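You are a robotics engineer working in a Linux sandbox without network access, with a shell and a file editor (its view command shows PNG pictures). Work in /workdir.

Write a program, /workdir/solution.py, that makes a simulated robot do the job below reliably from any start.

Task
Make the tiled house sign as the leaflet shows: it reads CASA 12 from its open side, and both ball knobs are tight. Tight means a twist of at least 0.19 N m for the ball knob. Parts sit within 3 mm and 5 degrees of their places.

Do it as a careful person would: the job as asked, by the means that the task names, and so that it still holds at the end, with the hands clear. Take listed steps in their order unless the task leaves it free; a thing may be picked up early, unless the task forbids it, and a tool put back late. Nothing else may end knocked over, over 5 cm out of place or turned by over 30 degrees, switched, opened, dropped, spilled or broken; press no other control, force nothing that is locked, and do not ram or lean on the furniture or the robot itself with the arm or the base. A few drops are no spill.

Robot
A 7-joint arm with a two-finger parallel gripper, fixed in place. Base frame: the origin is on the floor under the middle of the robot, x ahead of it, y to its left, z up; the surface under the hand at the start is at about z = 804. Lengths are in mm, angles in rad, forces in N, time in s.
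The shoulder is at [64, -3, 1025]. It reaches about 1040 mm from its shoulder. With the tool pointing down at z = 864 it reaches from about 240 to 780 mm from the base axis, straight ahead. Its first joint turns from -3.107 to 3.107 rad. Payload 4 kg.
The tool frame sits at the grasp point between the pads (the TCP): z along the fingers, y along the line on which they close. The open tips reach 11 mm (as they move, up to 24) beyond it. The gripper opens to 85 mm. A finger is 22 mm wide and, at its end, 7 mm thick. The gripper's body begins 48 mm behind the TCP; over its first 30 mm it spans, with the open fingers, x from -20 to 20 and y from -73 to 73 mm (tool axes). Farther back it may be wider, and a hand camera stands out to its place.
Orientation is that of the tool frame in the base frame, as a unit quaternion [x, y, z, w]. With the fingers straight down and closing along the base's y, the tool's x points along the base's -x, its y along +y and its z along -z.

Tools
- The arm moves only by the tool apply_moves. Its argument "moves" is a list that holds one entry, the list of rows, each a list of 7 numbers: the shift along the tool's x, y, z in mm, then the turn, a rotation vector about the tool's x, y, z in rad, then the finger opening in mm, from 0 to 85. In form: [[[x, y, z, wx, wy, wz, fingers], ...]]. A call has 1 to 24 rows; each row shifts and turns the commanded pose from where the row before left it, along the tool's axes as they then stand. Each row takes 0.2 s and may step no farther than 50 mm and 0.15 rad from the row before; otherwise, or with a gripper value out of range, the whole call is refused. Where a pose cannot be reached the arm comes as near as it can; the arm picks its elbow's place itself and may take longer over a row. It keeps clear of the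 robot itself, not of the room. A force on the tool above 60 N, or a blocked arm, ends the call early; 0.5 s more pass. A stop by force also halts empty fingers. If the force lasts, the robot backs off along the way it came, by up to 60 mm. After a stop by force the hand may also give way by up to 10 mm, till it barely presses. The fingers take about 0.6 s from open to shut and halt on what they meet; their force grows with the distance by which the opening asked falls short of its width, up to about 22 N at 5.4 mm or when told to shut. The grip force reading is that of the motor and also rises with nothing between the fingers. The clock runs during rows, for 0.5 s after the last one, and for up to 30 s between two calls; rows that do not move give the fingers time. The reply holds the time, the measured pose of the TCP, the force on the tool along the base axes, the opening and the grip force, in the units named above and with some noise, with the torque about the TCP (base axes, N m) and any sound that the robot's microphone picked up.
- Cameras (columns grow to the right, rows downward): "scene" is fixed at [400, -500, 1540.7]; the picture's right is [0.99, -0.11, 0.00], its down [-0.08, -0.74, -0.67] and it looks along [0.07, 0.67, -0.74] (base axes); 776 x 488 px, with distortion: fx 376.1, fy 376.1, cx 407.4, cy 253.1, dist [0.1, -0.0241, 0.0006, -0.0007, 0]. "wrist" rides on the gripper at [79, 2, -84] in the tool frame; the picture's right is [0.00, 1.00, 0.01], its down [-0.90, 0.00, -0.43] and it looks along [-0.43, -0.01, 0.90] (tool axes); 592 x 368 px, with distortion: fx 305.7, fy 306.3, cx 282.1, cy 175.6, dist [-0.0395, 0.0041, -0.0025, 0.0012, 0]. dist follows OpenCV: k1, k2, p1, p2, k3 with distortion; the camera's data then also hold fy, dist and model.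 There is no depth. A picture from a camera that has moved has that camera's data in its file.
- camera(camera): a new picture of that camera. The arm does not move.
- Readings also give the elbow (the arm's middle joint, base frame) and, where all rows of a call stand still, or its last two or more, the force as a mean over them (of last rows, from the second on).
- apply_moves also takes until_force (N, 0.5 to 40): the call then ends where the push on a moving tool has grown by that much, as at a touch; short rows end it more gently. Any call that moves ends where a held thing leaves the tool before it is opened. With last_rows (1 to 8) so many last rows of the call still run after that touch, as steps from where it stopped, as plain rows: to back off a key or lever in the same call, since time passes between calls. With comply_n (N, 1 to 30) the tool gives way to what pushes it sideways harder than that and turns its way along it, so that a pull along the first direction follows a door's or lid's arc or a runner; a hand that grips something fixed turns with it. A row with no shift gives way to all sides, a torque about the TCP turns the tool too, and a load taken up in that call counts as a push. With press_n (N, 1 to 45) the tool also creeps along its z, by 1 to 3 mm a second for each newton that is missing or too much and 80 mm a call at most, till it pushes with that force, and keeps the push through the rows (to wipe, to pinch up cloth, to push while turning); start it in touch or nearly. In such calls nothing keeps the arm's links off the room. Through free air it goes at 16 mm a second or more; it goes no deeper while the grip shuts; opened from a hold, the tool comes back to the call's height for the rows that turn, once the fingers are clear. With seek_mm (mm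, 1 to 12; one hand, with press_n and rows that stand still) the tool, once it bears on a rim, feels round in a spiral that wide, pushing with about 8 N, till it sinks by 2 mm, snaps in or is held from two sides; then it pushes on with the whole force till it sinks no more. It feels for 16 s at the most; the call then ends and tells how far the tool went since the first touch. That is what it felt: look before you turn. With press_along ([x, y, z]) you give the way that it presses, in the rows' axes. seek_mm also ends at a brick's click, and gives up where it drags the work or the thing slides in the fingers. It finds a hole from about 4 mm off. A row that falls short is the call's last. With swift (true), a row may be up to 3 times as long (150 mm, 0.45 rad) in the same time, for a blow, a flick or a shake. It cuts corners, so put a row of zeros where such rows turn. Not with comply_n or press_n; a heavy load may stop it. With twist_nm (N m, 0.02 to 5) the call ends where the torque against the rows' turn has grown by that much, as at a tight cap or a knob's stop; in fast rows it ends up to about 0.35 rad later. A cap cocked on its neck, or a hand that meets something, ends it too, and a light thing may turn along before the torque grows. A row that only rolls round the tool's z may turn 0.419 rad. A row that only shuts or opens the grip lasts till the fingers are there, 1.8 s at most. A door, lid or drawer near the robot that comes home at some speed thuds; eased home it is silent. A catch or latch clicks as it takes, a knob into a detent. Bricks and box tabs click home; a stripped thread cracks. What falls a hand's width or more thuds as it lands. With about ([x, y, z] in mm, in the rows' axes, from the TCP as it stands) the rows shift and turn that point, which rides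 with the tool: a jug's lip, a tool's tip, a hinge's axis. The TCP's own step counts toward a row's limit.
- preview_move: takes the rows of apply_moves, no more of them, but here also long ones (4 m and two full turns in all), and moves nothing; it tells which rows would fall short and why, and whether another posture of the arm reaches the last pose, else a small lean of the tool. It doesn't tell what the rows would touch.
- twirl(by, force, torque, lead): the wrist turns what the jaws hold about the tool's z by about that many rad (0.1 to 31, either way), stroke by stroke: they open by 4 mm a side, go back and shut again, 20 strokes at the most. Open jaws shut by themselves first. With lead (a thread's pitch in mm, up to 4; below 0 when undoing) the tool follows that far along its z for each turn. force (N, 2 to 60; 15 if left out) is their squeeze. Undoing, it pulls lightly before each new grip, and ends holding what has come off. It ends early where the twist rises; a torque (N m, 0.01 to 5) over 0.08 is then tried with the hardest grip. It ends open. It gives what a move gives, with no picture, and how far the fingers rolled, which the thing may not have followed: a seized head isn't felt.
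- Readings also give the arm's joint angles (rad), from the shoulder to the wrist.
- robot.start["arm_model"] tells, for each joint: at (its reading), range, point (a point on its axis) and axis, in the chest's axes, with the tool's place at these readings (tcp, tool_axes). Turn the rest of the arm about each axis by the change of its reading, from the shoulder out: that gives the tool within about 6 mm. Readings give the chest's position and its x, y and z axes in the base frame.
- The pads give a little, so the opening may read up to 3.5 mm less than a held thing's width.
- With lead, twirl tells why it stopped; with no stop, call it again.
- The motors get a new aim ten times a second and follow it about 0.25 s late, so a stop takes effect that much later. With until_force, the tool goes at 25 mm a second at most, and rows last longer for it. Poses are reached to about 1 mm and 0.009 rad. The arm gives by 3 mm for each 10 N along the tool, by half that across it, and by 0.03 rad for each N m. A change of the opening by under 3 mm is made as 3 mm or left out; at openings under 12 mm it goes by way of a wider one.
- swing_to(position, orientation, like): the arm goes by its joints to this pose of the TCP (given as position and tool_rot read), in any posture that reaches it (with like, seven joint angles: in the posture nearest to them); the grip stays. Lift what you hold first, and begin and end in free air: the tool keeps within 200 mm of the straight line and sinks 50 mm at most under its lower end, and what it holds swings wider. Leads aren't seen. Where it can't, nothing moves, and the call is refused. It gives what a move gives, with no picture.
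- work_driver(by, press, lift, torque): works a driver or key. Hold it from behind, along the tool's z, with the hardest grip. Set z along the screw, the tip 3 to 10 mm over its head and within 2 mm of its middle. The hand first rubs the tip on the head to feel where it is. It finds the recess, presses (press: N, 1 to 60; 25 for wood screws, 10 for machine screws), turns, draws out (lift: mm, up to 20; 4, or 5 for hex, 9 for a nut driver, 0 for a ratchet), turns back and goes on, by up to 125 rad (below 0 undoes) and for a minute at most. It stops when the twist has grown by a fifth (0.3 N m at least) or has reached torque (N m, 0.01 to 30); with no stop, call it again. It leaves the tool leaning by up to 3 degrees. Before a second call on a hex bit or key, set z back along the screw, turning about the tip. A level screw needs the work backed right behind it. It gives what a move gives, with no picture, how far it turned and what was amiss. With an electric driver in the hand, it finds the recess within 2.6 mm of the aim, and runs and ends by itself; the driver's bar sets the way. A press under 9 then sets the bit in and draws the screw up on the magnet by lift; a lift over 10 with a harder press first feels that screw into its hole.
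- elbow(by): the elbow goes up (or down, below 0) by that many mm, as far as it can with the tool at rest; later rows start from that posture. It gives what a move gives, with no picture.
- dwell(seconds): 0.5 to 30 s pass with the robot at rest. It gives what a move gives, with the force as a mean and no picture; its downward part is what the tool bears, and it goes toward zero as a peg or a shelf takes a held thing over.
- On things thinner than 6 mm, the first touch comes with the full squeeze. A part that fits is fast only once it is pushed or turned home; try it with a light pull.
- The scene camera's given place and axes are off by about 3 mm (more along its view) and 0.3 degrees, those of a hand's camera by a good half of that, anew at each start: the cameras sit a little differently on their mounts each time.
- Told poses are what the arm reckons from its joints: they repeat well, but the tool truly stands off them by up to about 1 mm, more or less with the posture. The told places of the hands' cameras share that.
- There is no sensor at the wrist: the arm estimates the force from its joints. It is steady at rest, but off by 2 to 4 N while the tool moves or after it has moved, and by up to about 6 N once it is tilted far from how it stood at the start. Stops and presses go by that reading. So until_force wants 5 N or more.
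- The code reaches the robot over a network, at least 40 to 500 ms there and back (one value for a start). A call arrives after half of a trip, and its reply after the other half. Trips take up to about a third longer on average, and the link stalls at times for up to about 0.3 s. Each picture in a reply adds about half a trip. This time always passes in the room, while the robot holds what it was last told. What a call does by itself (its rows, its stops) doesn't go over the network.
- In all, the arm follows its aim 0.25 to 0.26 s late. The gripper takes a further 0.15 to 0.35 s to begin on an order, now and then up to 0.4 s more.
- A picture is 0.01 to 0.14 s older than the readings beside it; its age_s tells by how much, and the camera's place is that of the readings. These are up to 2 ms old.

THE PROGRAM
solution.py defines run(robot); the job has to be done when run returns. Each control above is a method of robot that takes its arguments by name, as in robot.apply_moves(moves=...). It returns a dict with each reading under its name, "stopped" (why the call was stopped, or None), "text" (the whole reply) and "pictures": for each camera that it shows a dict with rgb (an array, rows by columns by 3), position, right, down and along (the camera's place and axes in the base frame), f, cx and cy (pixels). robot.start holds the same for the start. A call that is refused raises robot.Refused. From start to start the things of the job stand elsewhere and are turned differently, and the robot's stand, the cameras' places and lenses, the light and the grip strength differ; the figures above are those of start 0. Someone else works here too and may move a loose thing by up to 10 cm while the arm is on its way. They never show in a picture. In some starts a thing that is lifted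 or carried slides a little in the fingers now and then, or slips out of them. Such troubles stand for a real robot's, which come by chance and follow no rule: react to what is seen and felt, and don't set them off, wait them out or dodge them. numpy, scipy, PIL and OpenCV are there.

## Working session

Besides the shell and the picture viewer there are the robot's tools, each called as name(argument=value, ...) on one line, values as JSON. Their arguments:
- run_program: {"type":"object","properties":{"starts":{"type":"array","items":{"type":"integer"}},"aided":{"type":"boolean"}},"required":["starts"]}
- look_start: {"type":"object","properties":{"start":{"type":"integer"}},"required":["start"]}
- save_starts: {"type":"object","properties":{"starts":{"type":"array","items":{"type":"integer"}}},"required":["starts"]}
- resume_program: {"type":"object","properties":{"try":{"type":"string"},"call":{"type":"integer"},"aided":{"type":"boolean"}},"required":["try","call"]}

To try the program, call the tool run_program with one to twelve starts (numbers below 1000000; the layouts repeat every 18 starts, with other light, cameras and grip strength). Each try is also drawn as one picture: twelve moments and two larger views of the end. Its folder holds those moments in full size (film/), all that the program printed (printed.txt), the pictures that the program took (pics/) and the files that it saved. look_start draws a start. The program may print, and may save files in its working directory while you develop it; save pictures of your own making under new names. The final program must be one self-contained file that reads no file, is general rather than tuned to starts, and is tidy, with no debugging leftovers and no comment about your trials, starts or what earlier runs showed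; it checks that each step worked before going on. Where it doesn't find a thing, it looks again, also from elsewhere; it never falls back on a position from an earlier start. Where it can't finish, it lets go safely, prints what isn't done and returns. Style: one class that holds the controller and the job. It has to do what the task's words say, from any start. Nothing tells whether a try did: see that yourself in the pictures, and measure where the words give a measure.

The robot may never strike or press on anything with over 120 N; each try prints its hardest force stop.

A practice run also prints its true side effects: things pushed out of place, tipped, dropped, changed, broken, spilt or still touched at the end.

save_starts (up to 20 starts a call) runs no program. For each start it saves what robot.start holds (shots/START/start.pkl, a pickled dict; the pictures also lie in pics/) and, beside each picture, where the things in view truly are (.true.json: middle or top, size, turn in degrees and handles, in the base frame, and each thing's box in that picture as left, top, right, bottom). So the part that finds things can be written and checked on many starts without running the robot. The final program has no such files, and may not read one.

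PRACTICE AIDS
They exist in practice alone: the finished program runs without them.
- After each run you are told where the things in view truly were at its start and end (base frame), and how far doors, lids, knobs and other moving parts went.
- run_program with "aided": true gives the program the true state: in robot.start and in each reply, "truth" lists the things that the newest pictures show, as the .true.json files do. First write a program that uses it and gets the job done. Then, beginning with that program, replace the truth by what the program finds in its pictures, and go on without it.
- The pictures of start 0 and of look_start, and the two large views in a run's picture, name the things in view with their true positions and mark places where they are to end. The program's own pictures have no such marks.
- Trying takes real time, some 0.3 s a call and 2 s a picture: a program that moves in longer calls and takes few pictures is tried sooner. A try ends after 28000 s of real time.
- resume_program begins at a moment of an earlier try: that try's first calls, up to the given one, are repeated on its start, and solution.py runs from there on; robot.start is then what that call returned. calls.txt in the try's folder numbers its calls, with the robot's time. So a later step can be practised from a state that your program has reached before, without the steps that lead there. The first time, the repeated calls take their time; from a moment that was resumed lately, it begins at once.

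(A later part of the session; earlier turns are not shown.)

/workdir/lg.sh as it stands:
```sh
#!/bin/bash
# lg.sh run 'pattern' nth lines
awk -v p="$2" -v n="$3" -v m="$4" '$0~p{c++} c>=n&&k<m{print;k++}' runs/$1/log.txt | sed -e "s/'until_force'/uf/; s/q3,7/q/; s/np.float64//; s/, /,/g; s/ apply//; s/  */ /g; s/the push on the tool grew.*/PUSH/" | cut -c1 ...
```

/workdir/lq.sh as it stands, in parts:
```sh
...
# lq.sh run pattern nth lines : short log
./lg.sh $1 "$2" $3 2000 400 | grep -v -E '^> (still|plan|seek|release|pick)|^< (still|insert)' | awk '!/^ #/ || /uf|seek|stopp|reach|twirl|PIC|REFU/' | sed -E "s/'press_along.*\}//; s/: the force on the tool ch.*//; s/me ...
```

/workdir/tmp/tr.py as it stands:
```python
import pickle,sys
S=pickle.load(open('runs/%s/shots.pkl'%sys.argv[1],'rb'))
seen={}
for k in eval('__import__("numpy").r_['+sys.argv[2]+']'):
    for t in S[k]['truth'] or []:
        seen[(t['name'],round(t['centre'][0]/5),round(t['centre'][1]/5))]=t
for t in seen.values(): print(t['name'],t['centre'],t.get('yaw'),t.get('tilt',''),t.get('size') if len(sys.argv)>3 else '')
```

View /workdir/tmp/m.png

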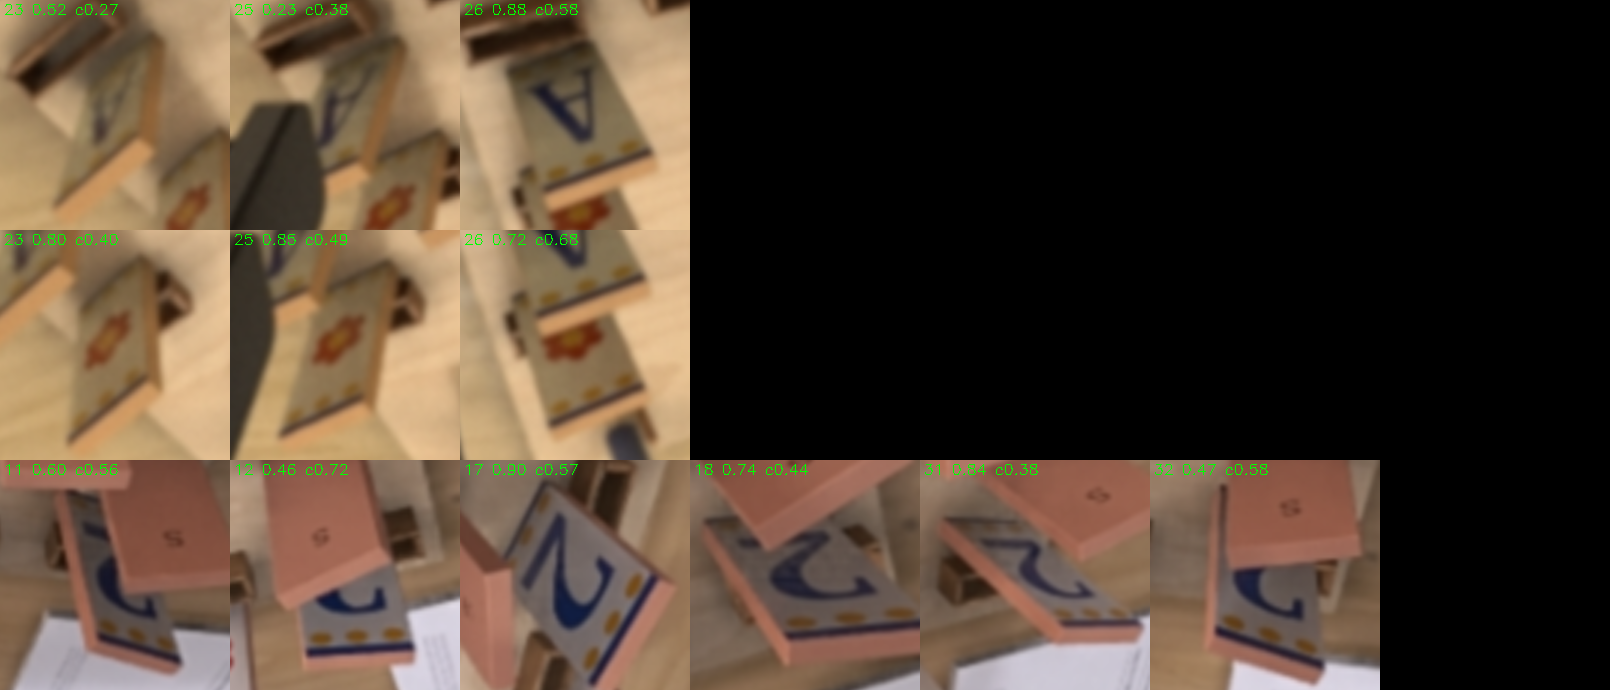

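```bash
cd /workdir && python3 tmp/mv.py '024_*' | cut -c1-250; ./lg.sh 024_start9 '> work_on A' 3 50 130 | grep -v -E '^> (still|plan)|^< still' | head -40
```

```text
runs/024_start0
runs/024_start13
runs/024_start16
runs/024_start17
runs/024_start6
runs/024_start9
   lemon tile [([617, -240, 853], -1), ([459, 515, 853], -1), ([581, -241, 819], 49)]
   pillar [([363, 444, 854], -1), ([480, -162, 854], -1), ([535, -121, 824], 49)]
   ball knob [([517, 593, 822], -1), ([443, -190, 822], -1), ([445, -184, 821], 49)]
   right tile rack [([556, -223, 823], 3), ([565, -214, 823], 57)]
> work_on A (0.0,0,6.0) call 177
> find A call 177
 #178 322.6 19 [593.3,-177.0,981.6] F [1.7,1.1,-0.9] Mz 0.0 gap 84.8 q 0.702 0.88
 #180 PIC 37
 fit tile 0.71 [-0.13 -0.31 -0.07] [-0.1 0. -9.9]
< find 0.2s True [ 546.07 -158.19 815.93] tilt 0.1 in frame [271.3 -93.01 8.37]
> pick A call 180
< plan_grasp 0.0s ((1.3),16,'tilt',0)
 #181 326.8 swing [592.9,-177.8,982.0] F [1.5,1.4,0.9] Mz -0.14 gap 84.8 q -0.002 0.585
 #182 329.1 8 [546.5,-157.8,945.1] F [1.9,1.0,1.8] Mz -0.05 gap 23.2 q -0.281 1.576
 #183 330.0 1 [545.9,-158.0,929.1] F [1.4,1.0,2.1] Mz -0.02 gap 23.2 q -0.272 1.555
 #184 330.9 swing [546.4,-157.9,928.6] F [1.7,2.3,1.1] Mz -0.09 gap 23.2 q -0.278 1.566
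 #186 PIC 38
 fit tile 0.86 [ 0.25 0.22 -0.06] [ 0.1 -0. 4.2]
 #187 334.6 8 {uf: 6.0} [546.2,-157.9,892.5] F [0.5,1.3,1.7] Mz 0.01 gap 23.2 q -0.267 1.552
 #188 336.1 2 [546.2,-157.9,892.8] F [0.5,1.4,1.9] Mz 0.01 gap 7.2 q -0.269 1.552 mean force: [0.5,1.35,1.83]
 #189 337.8 5 {uf: 18.0} [546.1,-158.1,917.6] F [2.8,1.0,0.8] Mz -0.03 gap 6.8 q -0.276 1.56
> insert A call 189
 #190 339.1 3 [546.1,-158.4,1011.5] F [1.5,1.2,0.5] Mz -0.06 gap 6.8 q -0.291 1.588
 #191 344.0 20 [536.0,114.0,1010.8] F [1.3,0.4,0.9] Mz -0.07 gap 6.8 q 0.257 -1.587
 #193 PIC 39
 #194 346.6 2 [605.1,121.8,1012.4] F [0.9,0.8,0.5] Mz -0.09 gap 6.8 q 0.253 -1.559
 #196 PIC 40
 fit tile 0.86 [-0. 0.18 -0. ] [ 0.6 -0. -0.5]
 hand A 0.86 [ 1.6 0.18 -1.44] [ 0.6 17. -0.5] foot [ 0.46 0.22 -1.44]
 fit frame 0.73 [0.17 0.09 0. ] [ 0. 0. -1.]
 #197 349.5 swing [605.5,119.9,963.9] F [0.2,1.4,1.3] Mz -0.09 gap 6.8 q 0.3 -1.515
 #198 351.2 5 {uf: 6.0} [605.7,120.1,942.1] F [1.0,0.5,0.4] Mz 0.04 gap 6.8 q 0.297 -1.508
 #199 353.1 6 {uf: 6.0} [605.6,120.0,933.5] F [1.4,0.7,1.8] Mz 0.09 gap 6.8 q 0.295 -1.504
 #200 355.5 9 {uf: 6.0} [605.3,120.6,892.0] F [2.7,3.4,0.8] Mz 0.0 gap 6.8 q 0.286 -1.491
> release call 200
 #201 357.2 2 [606.0,120.1,891.9] F [1.7,1.2,1.6] Mz 0.16 gap 18.8 q 0.286 -1.489 mean force: [1.88,2.15,1.13]
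 #202 358.5 3 [605.4,120.4,922.4] F [2.1,-0.7,0.6] Mz -0.06 gap 18.8 q 0.293 -1.499
> work_on A (0.0,0,6.0) call 202
> find A call 202
 #203 360.2 1 [605.5,119.7,944.9] F [2.1,2.0,1.3] Mz -0.05 gap 84.8 q 0.3 -1.511
 #204 362.5 8 [563.5,124.4,996.9] F [2.6,1.5,-0.4] Mz 0.0 gap 84.8 q 0.501 -2.278
 #206 PIC 41
 fit tile 0.68 [0.53 0.51 0. ] [-0. 0. 5.5]
< find 0.2s True [605.73 122.83 813.57] tilt 0.0 in frame [-0.27 0.68 6.01]
```

```bash
cd /workdir && ./lg.sh 024_start9 '> work_on flower' 1 80 150 | grep -v -E '^> (still|plan|find|rel)|^< still' | sed -n '1,20p;33,45p' | sed -E 's/ Mz [^ ]*//; s/mean force.*//'; for k in 42 43 47 48 49; do echo -n "$k: "; python3 tmp/tr.py 024_start9 $k | grep -E 'lemon|pillar|right|one|flower' | grep -E '\[[0-9.]+, -' | tr '\n' ';' | sed 's/\.0//g'; echo; done
```

```text
> work_on flower (39.0,0,6.0) call 206
 #207 366.7 6 [591.7,-128.9,997.6] F [1.5,1.0,0.6] gap 84.8 q 0.66 -2.271
 #209 PIC 42
 fit tile 0.68 [ 0.25 -0.07 0.02] [0.2 0.1 4.1]
< find 0.2s True [ 626.51 -153.07 815.98] tilt 0.0 in frame [276.09 -12.55 8.41]
> pick flower call 209
< plan_grasp 0.0s ((1.2),16,'tilt',0)
 #210 371.5 swing [591.7,-128.5,997.4] F [1.1,1.1,0.1] gap 84.8 q 0.044 -2.529
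 #211 373.9 9 [627.0,-154.2,945.4] F [2.1,1.0,1.7] gap 23.2 q -0.162 -1.62
 #212 374.8 1 [625.7,-152.1,929.4] F [1.4,1.3,1.5] gap 23.2 q -0.159 -1.625
 #213 375.8 swing [626.4,-153.0,929.2] F [1.3,1.2,0.5] gap 23.2 q -0.129 -1.611
 #215 PIC 43
 fit tile 0.74 [ 0.16 0.13 -0. ] [-0. -0.1 -3.1]
 #216 379.6 8 {uf: 6.0} [626.4,-152.4,892.9] F [2.1,2.2,3.1] gap 23.2 q -0.12 -1.613
 #217 381.1 2 [626.2,-152.3,892.8] F [2.3,2.0,3.0] gap 7.2 q -0.12 -1.614 
 #218 382.8 5 {uf: 18.0} [626.6,-152.5,917.9] F [-1.2,0.5,-0.4] gap 6.8 q -0.117 -1.607
> insert flower call 218
 #219 384.1 3 [625.9,-152.4,1010.8] F [0.8,1.5,0.8] gap 6.8 q -0.103 -1.59
 #220 385.9 6 [539.8,74.8,1012.6] F [1.6,0.1,1.5] gap 6.8 q -0.236 -1.696
 #222 PIC 44
 #232 402.2 1 [609.4,84.3,944.7] F [0.7,1.0,0.9] gap 85.2 q -0.29 -1.724
 #233 404.2 6 [532.2,136.2,975.6] F [-0.2,-1.2,-0.6] gap 85.2 q -0.101 -2.58
 #235 PIC 46
 fit tile 0.81 [-0.16 0.15 -0. ] [-0. 0. -1.6]
< find 0.2s True [609.61 83.86 813.57] tilt 0.0 in frame [38.88 -0.25 6.01]
> work_on 1 (78.0,0,6.0) call 235
 #236 409.7 12 [597.2,-295.8,998.4] F [1.4,0.5,0.4] gap 85.2 q 0.143 -2.51
 #238 PIC 47
 fit tile 0.54 [-0.33 0.17 0.01] [ 0. 0.1 -108.4]
< find 0.2s True [ 629.95 -294.89 814.49] tilt 0.1 in frame [417.26 -26.55 6.93]
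> pick 1 call 238
< plan_grasp 0.0s ((1.3),16,'tilt',0)
 #239 414.2 11 [629.6,-294.6,945.5] F [1.5,1.1,1.0] gap 22.8 q -0.113 -1.335
42: lemon tile [617, -240, 853] -81 0 ;number one tile [631, -295, 853] -94 0 ;flower tile [626, -153, 853] -105 0 ;pillar [480, -162, 854] 174 0 ;right tile rack [556, -223, 823] -94 0 ;
43: lemon tile [617, -240, 853] -81 0 ;number one tile [631, -295, 853] -94 0 ;flower tile [626, -153, 853] -105 0 ;pillar [480, -162, 854] 174 0 ;right tile rack [556, -223, 823] -94 0 ;
47: lemon tile [617, -240, 853] -81 0 ;number one tile [631, -295, 853] -94 0 ;pillar [480, -162, 854] 174 0 ;right tile rack [556, -223, 823] -94 0 ;
48: lemon tile [617, -240, 853] -81 0 ;number one tile [631, -295, 853] -94 0 ;pillar [480, -162, 854] 174 0 ;right tile rack [556, -223, 823] -94 0 ;
49: lemon tile [581, -241, 819] -88 90 ;pillar [535, -121, 824] -41 90 ;
```

```bash
cd /workdir && ls . src tmp runs | head -150 && wc -l src/* && cat build.sh
```

```text
.:
__pycache__
base.py
build.sh
cal0.py
dev.py
g1.py
g2.py
g3.py
harness.py
lg.sh
lq.sh
mont.py
par.sh
pics
runs
shots
solution.py
src
start0
tmp
vis0.py

runs:
002_start1
003_start0
004_start0
007_start0
008_start1
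008_start2
008_start3
009_start0
010_start0
011_start0
011_start1
011_start12
011_start13
011_start14
011_start17
011_start2
011_start3
011_start4
011_start5
011_start6
011_start9
012_start0
013_start0
014_start3
015_start0
015_start3
015_start4
015_start7
016_start0
017_start0
018_start0
019_start0
020_start0
021_start0
022_start1
022_start13
022_start2
022_start3
022_start5
022_start6
024_start0
024_start13
024_start16
024_start17
024_start6
024_start9

src:
0_head.py
1_geometry.py
2_shapes.py
3_vision.py
4_builder.py

tmp:
a1.py
a2.py
a3.py
a4.py
a5.py
a6.py
art.txt
b1.py
b2.py
c1.txt
c2.txt
collect.py
det0.pkl
det1.pkl
det12.pkl
det13.pkl
det14.pkl
det17.pkl
det2.pkl
det3.pkl
det4.pkl
det5.pkl
det6.pkl
det9.pkl
drop.py
dtest.py
ed.py
faces.pkl
fit0.pkl
fit1.pkl
fit12.pkl
fit13.pkl
fit14.pkl
fit17.pkl
fit2.pkl
fit3.pkl
fit4.pkl
fit5.pkl
fit6.pkl
fit9.pkl
fr0.pkl
geo.py
h1.py
h2.py
hand
hset.py
htest.py
hview.py
layouts.pkl
m.png
m0.png
m1.png
m2.png
mem.py
mk.py
mv.py
plan.py
show.py
show2.py
sm
smoke.py
src_v1
src_v2
src_v3
src_v4
t1.py
t2.py
t3.py
t4.py
t5.py
   15 src/0_head.py
  140 src/1_geometry.py
  211 src/2_shapes.py
  350 src/3_vision.py
  653 src/4_builder.py
 1369 total
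#!/bin/bash
# build.sh [extra files]: solution.py = src + harness (+extras);  build.sh final: src only
cd /workdir; if [ "$1" = final ]; then cat src/[0-8]_*.py > solution.py; else cat src/[0-8]_*.py harness.py "$@" > solution.py; fi; python3 -m py_compile solution.py
```

```bash
cd /workdir && cat src/0_head.py src/1_geometry.py src/2_shapes.py
```

```text
"""Assembles the tiled house sign: nine tiles, two pillars, the top rail and two ball knobs.

Lengths are in mm and angles in rad unless a name or comment says degrees.  A pose is a
4 x 4 matrix.  Everything is measured with the wrist camera against models of the parts.
"""
import itertools
from collections import Counter
from types import SimpleNamespace as Record

import cv2
import numpy as np
from scipy import ndimage
from scipy.spatial import cKDTree
from scipy.spatial.transform import Rotation

# ---------------------------------------------------------------------------- geometry

EX, EY, EZ = np.eye(3)


def norm(v):
    return np.linalg.norm(v, axis=-1)


def unit(v):
    v = np.asarray(v, float)
    return v / np.maximum(norm(v), 1e-9)[..., None]


def rot(vector):
    return Rotation.from_rotvec(vector).as_matrix()


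def rotvec(matrix):
    return Rotation.from_matrix(matrix).as_rotvec()


def pose(place=(0, 0, 0), axes=np.eye(3)):
    """Builds one pose, or a stack of them."""
    place, axes = np.asarray(place, float), np.asarray(axes, float)
    out = np.zeros(np.broadcast_shapes(place.shape[:-1], axes.shape[:-2]) + (4, 4))
    out[..., :3, :3], out[..., :3, 3], out[..., 3, 3] = axes, place, 1
    return out


def inverse(at):
    return np.linalg.inv(at)


def apply(at, points):
    """Takes points from a pose's own axes to the axes it is given in."""
    points = np.asarray(points, float)
    place = at[..., :3, 3] if points.ndim == 1 or at.ndim == 2 else at[..., None, :3, 3]
    return points @ np.swapaxes(at[..., :3, :3], -1, -2) + place


def shifted(at, by):
    return pose(at[..., :3, 3] + by, at[..., :3, :3])


def raised(at, height):
    """The same pose, no lower than the given height."""
    return shifted(at, np.maximum(height - at[..., 2, 3], 0)[..., None] * EZ)


def yaw_of(direction):
    return np.arctan2(direction[..., 1], direction[..., 0])


def tilt_of(at):
    """The angle between a pose's z and the vertical line."""
    return np.arccos(np.minimum(np.abs(at[..., 2, 2]), 1))


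def spun(at, count):
    """A pose turned to evenly spaced headings about its own z."""
    return at @ pose(axes=rot(np.outer(np.arange(count) * 2 * np.pi / count, EZ)))


def pointing(heading, pitch=0.0, roll=0.0):
    """Tool axes, fingers down, with the camera looking along the heading (all in degrees).

    A positive pitch swings the fingers toward the heading and so lowers the camera.
    """
    angles = np.stack(np.broadcast_arrays(heading, -np.asarray(pitch), roll), -1)
    return Rotation.from_euler("ZYX", angles, degrees=True).as_matrix() @ np.diag([-1.0, 1, -1])


def combos(*choices):
    """Every combination of the choices, one array for each."""
    return np.array(list(itertools.product(*choices)), float).T


def tip_reach(gap):
    """How far the finger tips stand beyond the TCP at an opening."""
    return np.sqrt(57.15 ** 2 - (gap / 2 - 5) ** 2) - 32.85


def split_turn(axes):
    """Splits tool axes into a heading and the lean of the fingers from straight down."""
    fingers = axes[:, 2]
    hinge = np.cross(-EZ, fingers)
    lean = unit(hinge) * np.arctan2(norm(hinge), -fingers[2])
    return yaw_of(-rot(-lean) @ axes[:, 0]), lean


def path_between(start, end, step, turn, laps=0):
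    """Evenly spaced poses from start to end; laps adds whole turns about the vertical."""
    (head0, lean0), (head1, lean1) = split_turn(start[:3, :3]), split_turn(end[:3, :3])
    sweep = (head1 - head0 + np.pi) % (2 * np.pi) - np.pi + 2 * np.pi * laps
    shift = end[:3, 3] - start[:3, 3]
    count = int(np.ceil(max(1, norm(shift) / step, (abs(sweep) + norm(lean1 - lean0)) / turn)))
    part = np.linspace(0, 1, count + 1)
    axes = rot(lean0 + np.outer(part, lean1 - lean0)) @ pointing(np.degrees(head0 + part * sweep))
    return pose(start[:3, 3] + np.outer(part, shift), axes)


def measure_arm(start):
    """The shoulder's place and the link lengths, from the robot's own arm model."""
    model = start["arm_model"]
    point, axis = np.array(model["point"]), unit(model["axis"])
    chest = np.array(start["chest position"])
    return Record(shoulder=chest + [point[0, 0], point[0, 1], point[1, 2]],
                  upper=abs((point[3] - point[1]) @ axis[2]),
                  fore=abs((point[5] - point[3]) @ axis[4]),
                  hand=norm(model["tcp"] - point[5]))


def posture(arm, tools):
    """Rough elbow-up joint angles for tool poses."""
    fingers = tools[..., :3, 2]
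    wrist = tools[..., :3, 3] - arm.hand * fingers - arm.shoulder
    q1 = yaw_of(wrist)
    bend = (norm(wrist) ** 2 - arm.upper ** 2 - arm.fore ** 2) / (2 * arm.upper * arm.fore)
    q4 = np.arccos(np.clip(bend, -1, 1))
    q2 = (np.arctan2(norm(wrist[..., :2]), wrist[..., 2])
          - np.arctan2(arm.fore * np.sin(q4), arm.upper + arm.fore * np.cos(q4)))
    slope = q2 + q4
    fore = np.stack([np.sin(slope) * np.cos(q1), np.sin(slope) * np.sin(q1), np.cos(slope)], -1)
    side = np.stack([-np.sin(q1), np.cos(q1), 0 * q1], -1)
    hinge = unit(np.cross(fore, fingers))
    q5 = np.arctan2((np.cross(hinge, side) * fore).sum(-1), (hinge * side).sum(-1))
    q6 = np.arccos(np.clip((fore * fingers).sum(-1), -1, 1))
    q7 = np.arctan2((hinge * tools[..., :3, 0]).sum(-1), -(hinge * tools[..., :3, 1]).sum(-1))
    return np.stack([q1, q2, 0 * q1, q4, q5, q6, q7], -1)


def slack(arm, tools):
    """The angle that each joint has left to its end or to being stretched; below 0 is out of reach."""
    q = posture(arm, tools)
    low = np.array([-2.5, -1.0, -3.0, 0.15, -2.6, 0.15, -2.9])
    high = np.array([2.5, 2.0, 3.0, 2.45, 2.6, 1.98, 2.9])
    return np.minimum(q - low, high - q)


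# ------------------------------------------------------------------------------ shapes
# A shape is a set of edge samples and a set of solids.  An edge sample is a row of point,
# tangent, the normals of the two faces that meet there, and a radius for round bodies.
# A solid is a row of centre, half sizes, the rounding of its plan and its rounding all over.

NONE = np.zeros(3)


def edge(start, end, step, first=NONE, second=NONE, radius=0.0):
    start, end = np.asarray(start, float), np.asarray(end, float)
    count = max(2, round(min(norm(end - start), 4 * norm(end - start) ** 0.6) / step))
    points = start + np.outer((np.arange(count) + 0.75) / (count + 0.5), end - start)
    tangent = unit(end - start) if np.array_equal(first, second) else np.cross(first, second)
    return [[*point, *tangent, *first, *second, radius] for point in points]


def box(low, high, step=5.0):
    centre, half = np.add(low, high) / 2, np.abs(np.subtract(high, low)) / 2
    edges = []
    for axis, one, other in itertools.product(range(3), (-1, 1), (-1, 1)):
        along, first, second = np.roll(np.eye(3), -axis, 0) * [[1], [one], [other]]
        middle = centre + half * (first + second)
        edges += edge(middle - half * along, middle + half * along, step, first, second)
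    return edges, [[*centre, *half, 0, 0]]


def wire(points, radius, step=4.0):
    return [row for start, end in zip(points, points[1:]) for side in (-1, 1)
            for row in edge(start, end, step, radius=side * radius)], []


def rim(centre, radius, face, count=10):
    """The edge of a round face; a radius below 0 makes it the edge of a hole."""
    spokes = rot(np.outer(np.arange(count) * 2 * np.pi / count, EZ)) @ EX
    return [[*(centre + radius * out), *np.cross(face, out), *face, *out, 0] for out in spokes], []


def cylinder(x, low, high, radius):
    foot, top = np.array([x, 0, low]), np.array([x, 0, high])
    edges = wire([foot, top], radius)[0] + rim(foot, radius, -EZ)[0] + rim(top, radius, EZ)[0]
    return edges, [[x, 0, (low + high) / 2, 0, 0, (high - low) / 2, radius, 0]]


def ball(centre, radius):
    heights, angles = np.linspace(-0.98, 0.98, 36), 2.4 * np.arange(36)
    tangents = np.c_[np.sqrt(1 - heights ** 2)[:, None] * np.c_[np.cos(angles), np.sin(angles)], heights]
    return [[*centre, *way, *NONE, *NONE, radius] for way in tangents], [[*centre, *NONE, 0, radius]]


def shape(*pieces, **traits):
    edges, solids = (np.array(sum(rows, [])) for rows in zip(*pieces))
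    reach = solids[:, 3:6] + solids[:, 6:7] * [1, 1, 0] + solids[:, 7:]
    corners = solids[:, None, :3] + reach[:, None] * combos(*[(-1, 1)] * 3).T
    low, high = corners.min((0, 1)), corners.max((0, 1))
    return Record(edges=edges, solids=solids, corners=corners, half=(high - low) / 2,
                  **{"middle": (low + high) / 2, **traits})


def middle_of(part):
    return apply(part.at, part.shape.middle)


def distance(body, points):
    """How far points, given in a shape's axes, lie outside of it."""
    least = np.inf
    for *centre, x, y, z, plan, over in body.solids:
        out = np.abs(points - centre) - [x, y, z]
        side = norm(np.maximum(out[..., :2], 0)) + np.minimum(out[..., :2].max(-1), 0) - plan
        outside = np.hypot(np.maximum(side, 0), np.maximum(out[..., 2], 0))
        least = np.minimum(least, outside + np.minimum(np.maximum(side, out[..., 2]), 0) - over)
    return least


def lowest(body, at):
    """The height of a shape's lowest point, leaving out the ends of a long one."""
    up, edges = at[..., 2, :3], body.edges[np.abs(body.edges[:, 0]) < 50]
    bulge = np.abs(edges[:, 12]) * np.sqrt(np.maximum(1 - (up @ edges[:, 3:6].T) ** 2, 0))
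    return at[..., 2, 3] + (up @ edges[:, :3].T - bulge).min(-1)


def hand_shape(gap):
    """The fingers, the gripper's body, the wrist and the camera, in the tool's axes."""
    tip, inner = tip_reach(gap), gap / 2
    steps = [(11, 7.5, 0, 38), (8, 13.5, 7, 45), (18, 16, 40, 60), (14, 31, 46, 60)]
    fingers = [box((-x, side * inner, tip - far), (x, side * (inner + y), tip - near), 99)
               for x, y, near, far in steps for side in (-1, 1)]
    wide = max(inner + 32, 62)
    return shape(*fingers, box((-20, -wide, -95), (20, wide, tip - 60), 99),
                 box((-38, -45, -140), (38, 45, -62), 99), box((-48, -48, -330), (48, 48, -140), 99),
                 box((30, -30, -135), (112, 30, -72), 99))


def clearance(hand, tools, things):
    """The least distance between the hand, at any of some poses, and some things."""
    least = np.inf
    for thing in things:
        relative = inverse(tools) @ thing.at
        edges = thing.shape.edges
        least = min(least, (distance(hand, apply(relative, edges[:, :3])) - np.abs(edges[:, 12])).min(),
                    distance(thing.shape, apply(inverse(relative), hand.corners.reshape(-1, 3))).min())
    return least


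def grasps(part, hold, floor):
    """Tool poses all round a hold's closing line that cover the hold and stay above a floor."""
    point, closing, width, firm = hold
    fingers = unit(np.cross(closing, np.cross(closing, EZ))) if closing[2] < 0.9 else EY
    base = part.at[:3, :3] @ np.column_stack([np.cross(closing, fingers), closing, fingers])
    swing, flip = np.radians(combos(np.arange(0, 360, 5), (0, 180)))
    axes = base @ rot(np.outer(swing, EY)) @ rot(np.outer(flip, EZ))
    axes = axes[axes[:, 2, 2] < -0.25]
    point, tip = apply(part.at, point), tip_reach(width)
    tools = pose(point - axes[:, :, 2] * (tip - (14 if firm else 6)), axes)
    bottom = apply(tools, hand_shape(width).corners.reshape(-1, 3))[..., 2].min(1)
    tools = shifted(tools, np.outer(np.maximum(floor + 1 - bottom, 0), EZ))
    on_pad = apply(inverse(tools), point)
    return tools[(np.abs(on_pad[:, :2]) < [9.5, 0.7]).all(1) & (on_pad[:, 2] < tip - 1)]


SLOT_PITCH, SLOT_FLOOR, SLOT_MOUTH = 39.0, 6.0, 52.5
STUD_X, STUD_SHOULDER, STUD_TOP = 196.0, 88.0, 100.0
TILE_HEIGHT, PILLAR_HEIGHT, RAIL_THICKNESS = 75.0, 76.5, 5.0
BALL_HEIGHT, BALL_RADIUS = 25.5, 13.0
RACK_HEIGHT = 8.0

DIVIDERS = SLOT_PITCH * (np.arange(10) - 4.5)
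SCROLL = np.array([(100, 0, 6), (75, 0, 8), (53, 0, 15), (37, 0, 32), (27, 0, 39), (18, 0, 39),
                   (10, 0, 33), (6.5, 0, 24), (9, 0, 16), (15, 0, 12.5), (24, 0, 14), (28, 0, 22)])

SPOKES = rot(np.outer(np.radians(np.arange(0, 180, 10)), EZ)) @ EX

# Each part's origin is the middle of its underside; the open side and the glaze face -y.
#   tint: weights of log red, green and blue that rise from the surroundings to the part
#   keyed: the axes whose direction tells poses apart    least: the lowest score of a true match
#   density: guesses per square mm in a search           tips: degrees about x at which it can rest
#   turns: how many headings are alike                   mouth: the height at which it enters
#   holds: point, closing line and width of each grip, and whether it serves for fitting the part
FRAME = shape(box((-212, -28, 0), (212, 28, SLOT_FLOOR), 3),
              (box((-176.3, 4.5, SLOT_FLOOR), (176.3, 7.5, SLOT_MOUTH), 6)[0],
               box((-179, -6.5, 0), (179, 7.5, 50))[1]),
              *[(edge((x + side * 0.75, -3, 51), (x + side * 0.75, 3, 51), 2, EZ, side * EX), [])
                for x in DIVIDERS for side in (-1, 1)],
              *[cylinder(x, SLOT_FLOOR, STUD_TOP - 0.5, 3) for x in (-STUD_X, STUD_X)],
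              tint=(-1, 0, 0), keyed=(1, 0, 0), least=0.2, density=0.05, rests=[[0]])
RAIL = shape(box((-208, -10, 0), (208, 10, RAIL_THICKNESS), 2.5),
             wire(SCROLL, 1.75), wire(SCROLL * [-1, 1, 1], 1.75),
             ([], box((-40, -0.4, 5), (40, 0.4, 40))[1]),
             *[rim((x, 0, RAIL_THICKNESS), -3.75, EZ) for x in (-STUD_X, STUD_X)],
             tint=(-1, 0, 0), keyed=(1, 0, 1), least=0.25, density=0.2, rests=[[0, 0, 95, -95]],
             turns=2, mouth=STUD_TOP,
             holds=[((0, 0, 2.5), EY, 20, True), *[((x, 9, 2.5), EZ, 5, False) for x in (-130, 130)]])
PILLAR = shape(cylinder(0, 0, PILLAR_HEIGHT, 9), rim((0, 0, PILLAR_HEIGHT), -3.75, EZ),
               tint=(-1, 0, 1), keyed=(0, 0, 1), least=0.18, density=0.05, rests=[[0], [90, 90, 75]],
               turns=24, mouth=STUD_TOP, holds=[((0, 0, 62), way, 18, True) for way in SPOKES])
KNOB = shape(cylinder(0, 0, 15, 8), ball((0, 0, BALL_HEIGHT), BALL_RADIUS),
             tint=(0.5, 0.5, -1.3), keyed=(0, 0, 1), least=0.28, density=0.06, rests=[[0, 80, 90]],
             turns=24, mouth=STUD_TOP, middle=BALL_HEIGHT * EZ,
             holds=[((0, 0, BALL_HEIGHT), unit(way + rise * EZ), 26, rise == 0)
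                    for way in SPOKES for rise in (-0.35, 0, 0.35)])
TILE = shape(box((-17.5, -3.5, 0), (17.5, 3.5, TILE_HEIGHT), 3),
             (edge((-16, -3.5, 71.3), (16, -3.5, 71.3), 3.5, -EY, -EY), []),
             *[(edge((17.5 * x, -1.5, z), (17.5 * x, 1.5, z), 0.75, x * EX, face), [])
               for x in (-1, 1) for z, face in ((0, -EZ), (TILE_HEIGHT, EZ))],
             tint=(0, 0, 0), keyed=(1, 0, 1), least=0.6, density=1.2,
             rests=[[0], [-90, -90, -105, -75, -55, -30], [90, 90, 105, 75, 55, 30]], turns=1, mouth=SLOT_MOUTH,
             holds=[((0, 0, 67), EY, 7, True), *[((0, 0, z), EX, 35, False) for z in (58, 42)]])
TILE_BACK = Record(**{**vars(TILE), "tint": (2.5, -3.5, 1), "least": 0.3, "density": 0.5})
LEAFLET = shape(box((-200, 0, 0), (200, 30, 320), 8))

# The upper four fifths of each glazed face, in cells of 2.5 mm.
DESIGNS = ["lemon", "flower", "C", "A", "S", "1", "2"]
INKS = {".": (1, 1, 1), "#": (0.36, 0.39, 0.62), "+": (0.66, 0.68, 0.8),
        "o": (0.95, 0.8, 0.35), "*": (0.72, 0.33, 0.25), "%": (0.5, 0.62, 0.45)}
GLAZE = np.log([[INKS[cell] for cell in row] for row in """
############## ############## ############## ############## ############## ############## ##############
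++++++++++++++ ++++++++++++++ ++++++++++++++ ++++++++++++++ ++++++++++++++ ++++++++++++++ ++++++++++++++
.ooo..oo..ooo. .ooo..oo..ooo. .ooo..oo..ooo. .ooo..oo..ooo. .ooo..oo..ooo. .ooo..oo..ooo. .ooo..oo..ooo.
.oo...oo...oo. .oo...oo...oo. .oo...oo...oo. .oo...oo...oo. .oo...oo...oo. .oo...oo...oo. .oo...oo...oo.
.............. .............. .............. .............. .............. .............. ..............
.............. .............. .............. .............. .............. .............. ..............
.............. .............. ......+++..... ......+....... ......++...... .............. .....++.......
..%%%%........ .............. ....+##+++#+.. ......##...... ...++++++#+... ......+#...... ..+##+###+....
..%%%%%....... .............. ...+##+...++.. .....+##+..... ..+##+..++#... .....+##...... ..+#+..+###...
........%%%%.. .............. ...##+.....+.. .....+##+..... ..+#+....+#... ....+###...... ..+#....###+..
........%%%... ......oo...... ..+##......+.. .....++#+..... ..##+.....+... .....+##...... ..++....+##+..
.............. .....o**o..... ..+##......... .....++##..... ..###......... .....+##...... ........+##+..
.....oooo..... ...********... ..##+......... ....++.##..... ..+###++...... .....+##...... ........###+..
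....oooooo.... ...***oo***... ..##+......... ....++.##+.... ..+#####++.... .....+##...... ........###...
...ooooooo.... ...**oooo**... ..##+......... ....+..+#+.... ...+######+... .....+##...... .......+##+...
...oooooooo... ...**ooo***... ..##+......... ....+..+##.... ....++#####+.. .....+##...... ......+##+....
...oooooooo... ...***oo***... ..##+......... ....#++###.... .......+###+.. .....+##...... ......##+.....
...oooooooo... ...********... ..###......... ...+++++##+... .........###.. .....+##...... .....##+......
....oooooo.... .....o**o..... ..+##......+.. ...++...##+... ..+......+##.. .....+##+..... ....+#+.......
....oooooo.... ......oo...... ...##+.....+.. ...+....+#+... ..+......+#+.. .....+##...... ...+#+........
......oo...... .............. ...+##....++.. ...+....+##... ..#+.....+#+.. .....+##+..... ..+##+++++++..
...%%%........ .............. ....+##+++++.. ..+#....+##+.. ..+#+++++#+... .....+##+..... ..##########..
..%%%%........ .............. .....++++++... ..+#+...+##+.. ..++++++++.... ....+####+.... ..+########+..
....%......... .............. .............. ..++.......... .............. ....++++++.... ..............
""".split()]).reshape(24, len(DESIGNS), 14, 3).transpose(1, 0, 2, 3)
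GLAZE_POINTS = combos(73.75 - 2.5 * np.arange(24), [-3.5], 2.5 * np.arange(14) - 16.25)[::-1].T

SHAPES = {"frame": FRAME, "rail": RAIL, "pillar": PILLAR, "knob": KNOB, **dict.fromkeys(DESIGNS, TILE)}

SIGN = ["lemon", "C", "A", "S", "A", "flower", "1", "2", "lemon"]
RAIL_SEAT = SLOT_FLOOR + PILLAR_HEIGHT
STEPS = ([(design, (SLOT_PITCH * (k - 4), 0, SLOT_FLOOR)) for k, design in enumerate(SIGN)]
         + [("pillar", (x, 0, SLOT_FLOOR)) for x in (STUD_X, -STUD_X)]
         + [("rail", (0, 0, RAIL_SEAT))]
         + [("knob", (x, 0, RAIL_SEAT + RAIL_THICKNESS)) for x in (-STUD_X, STUD_X)])
```

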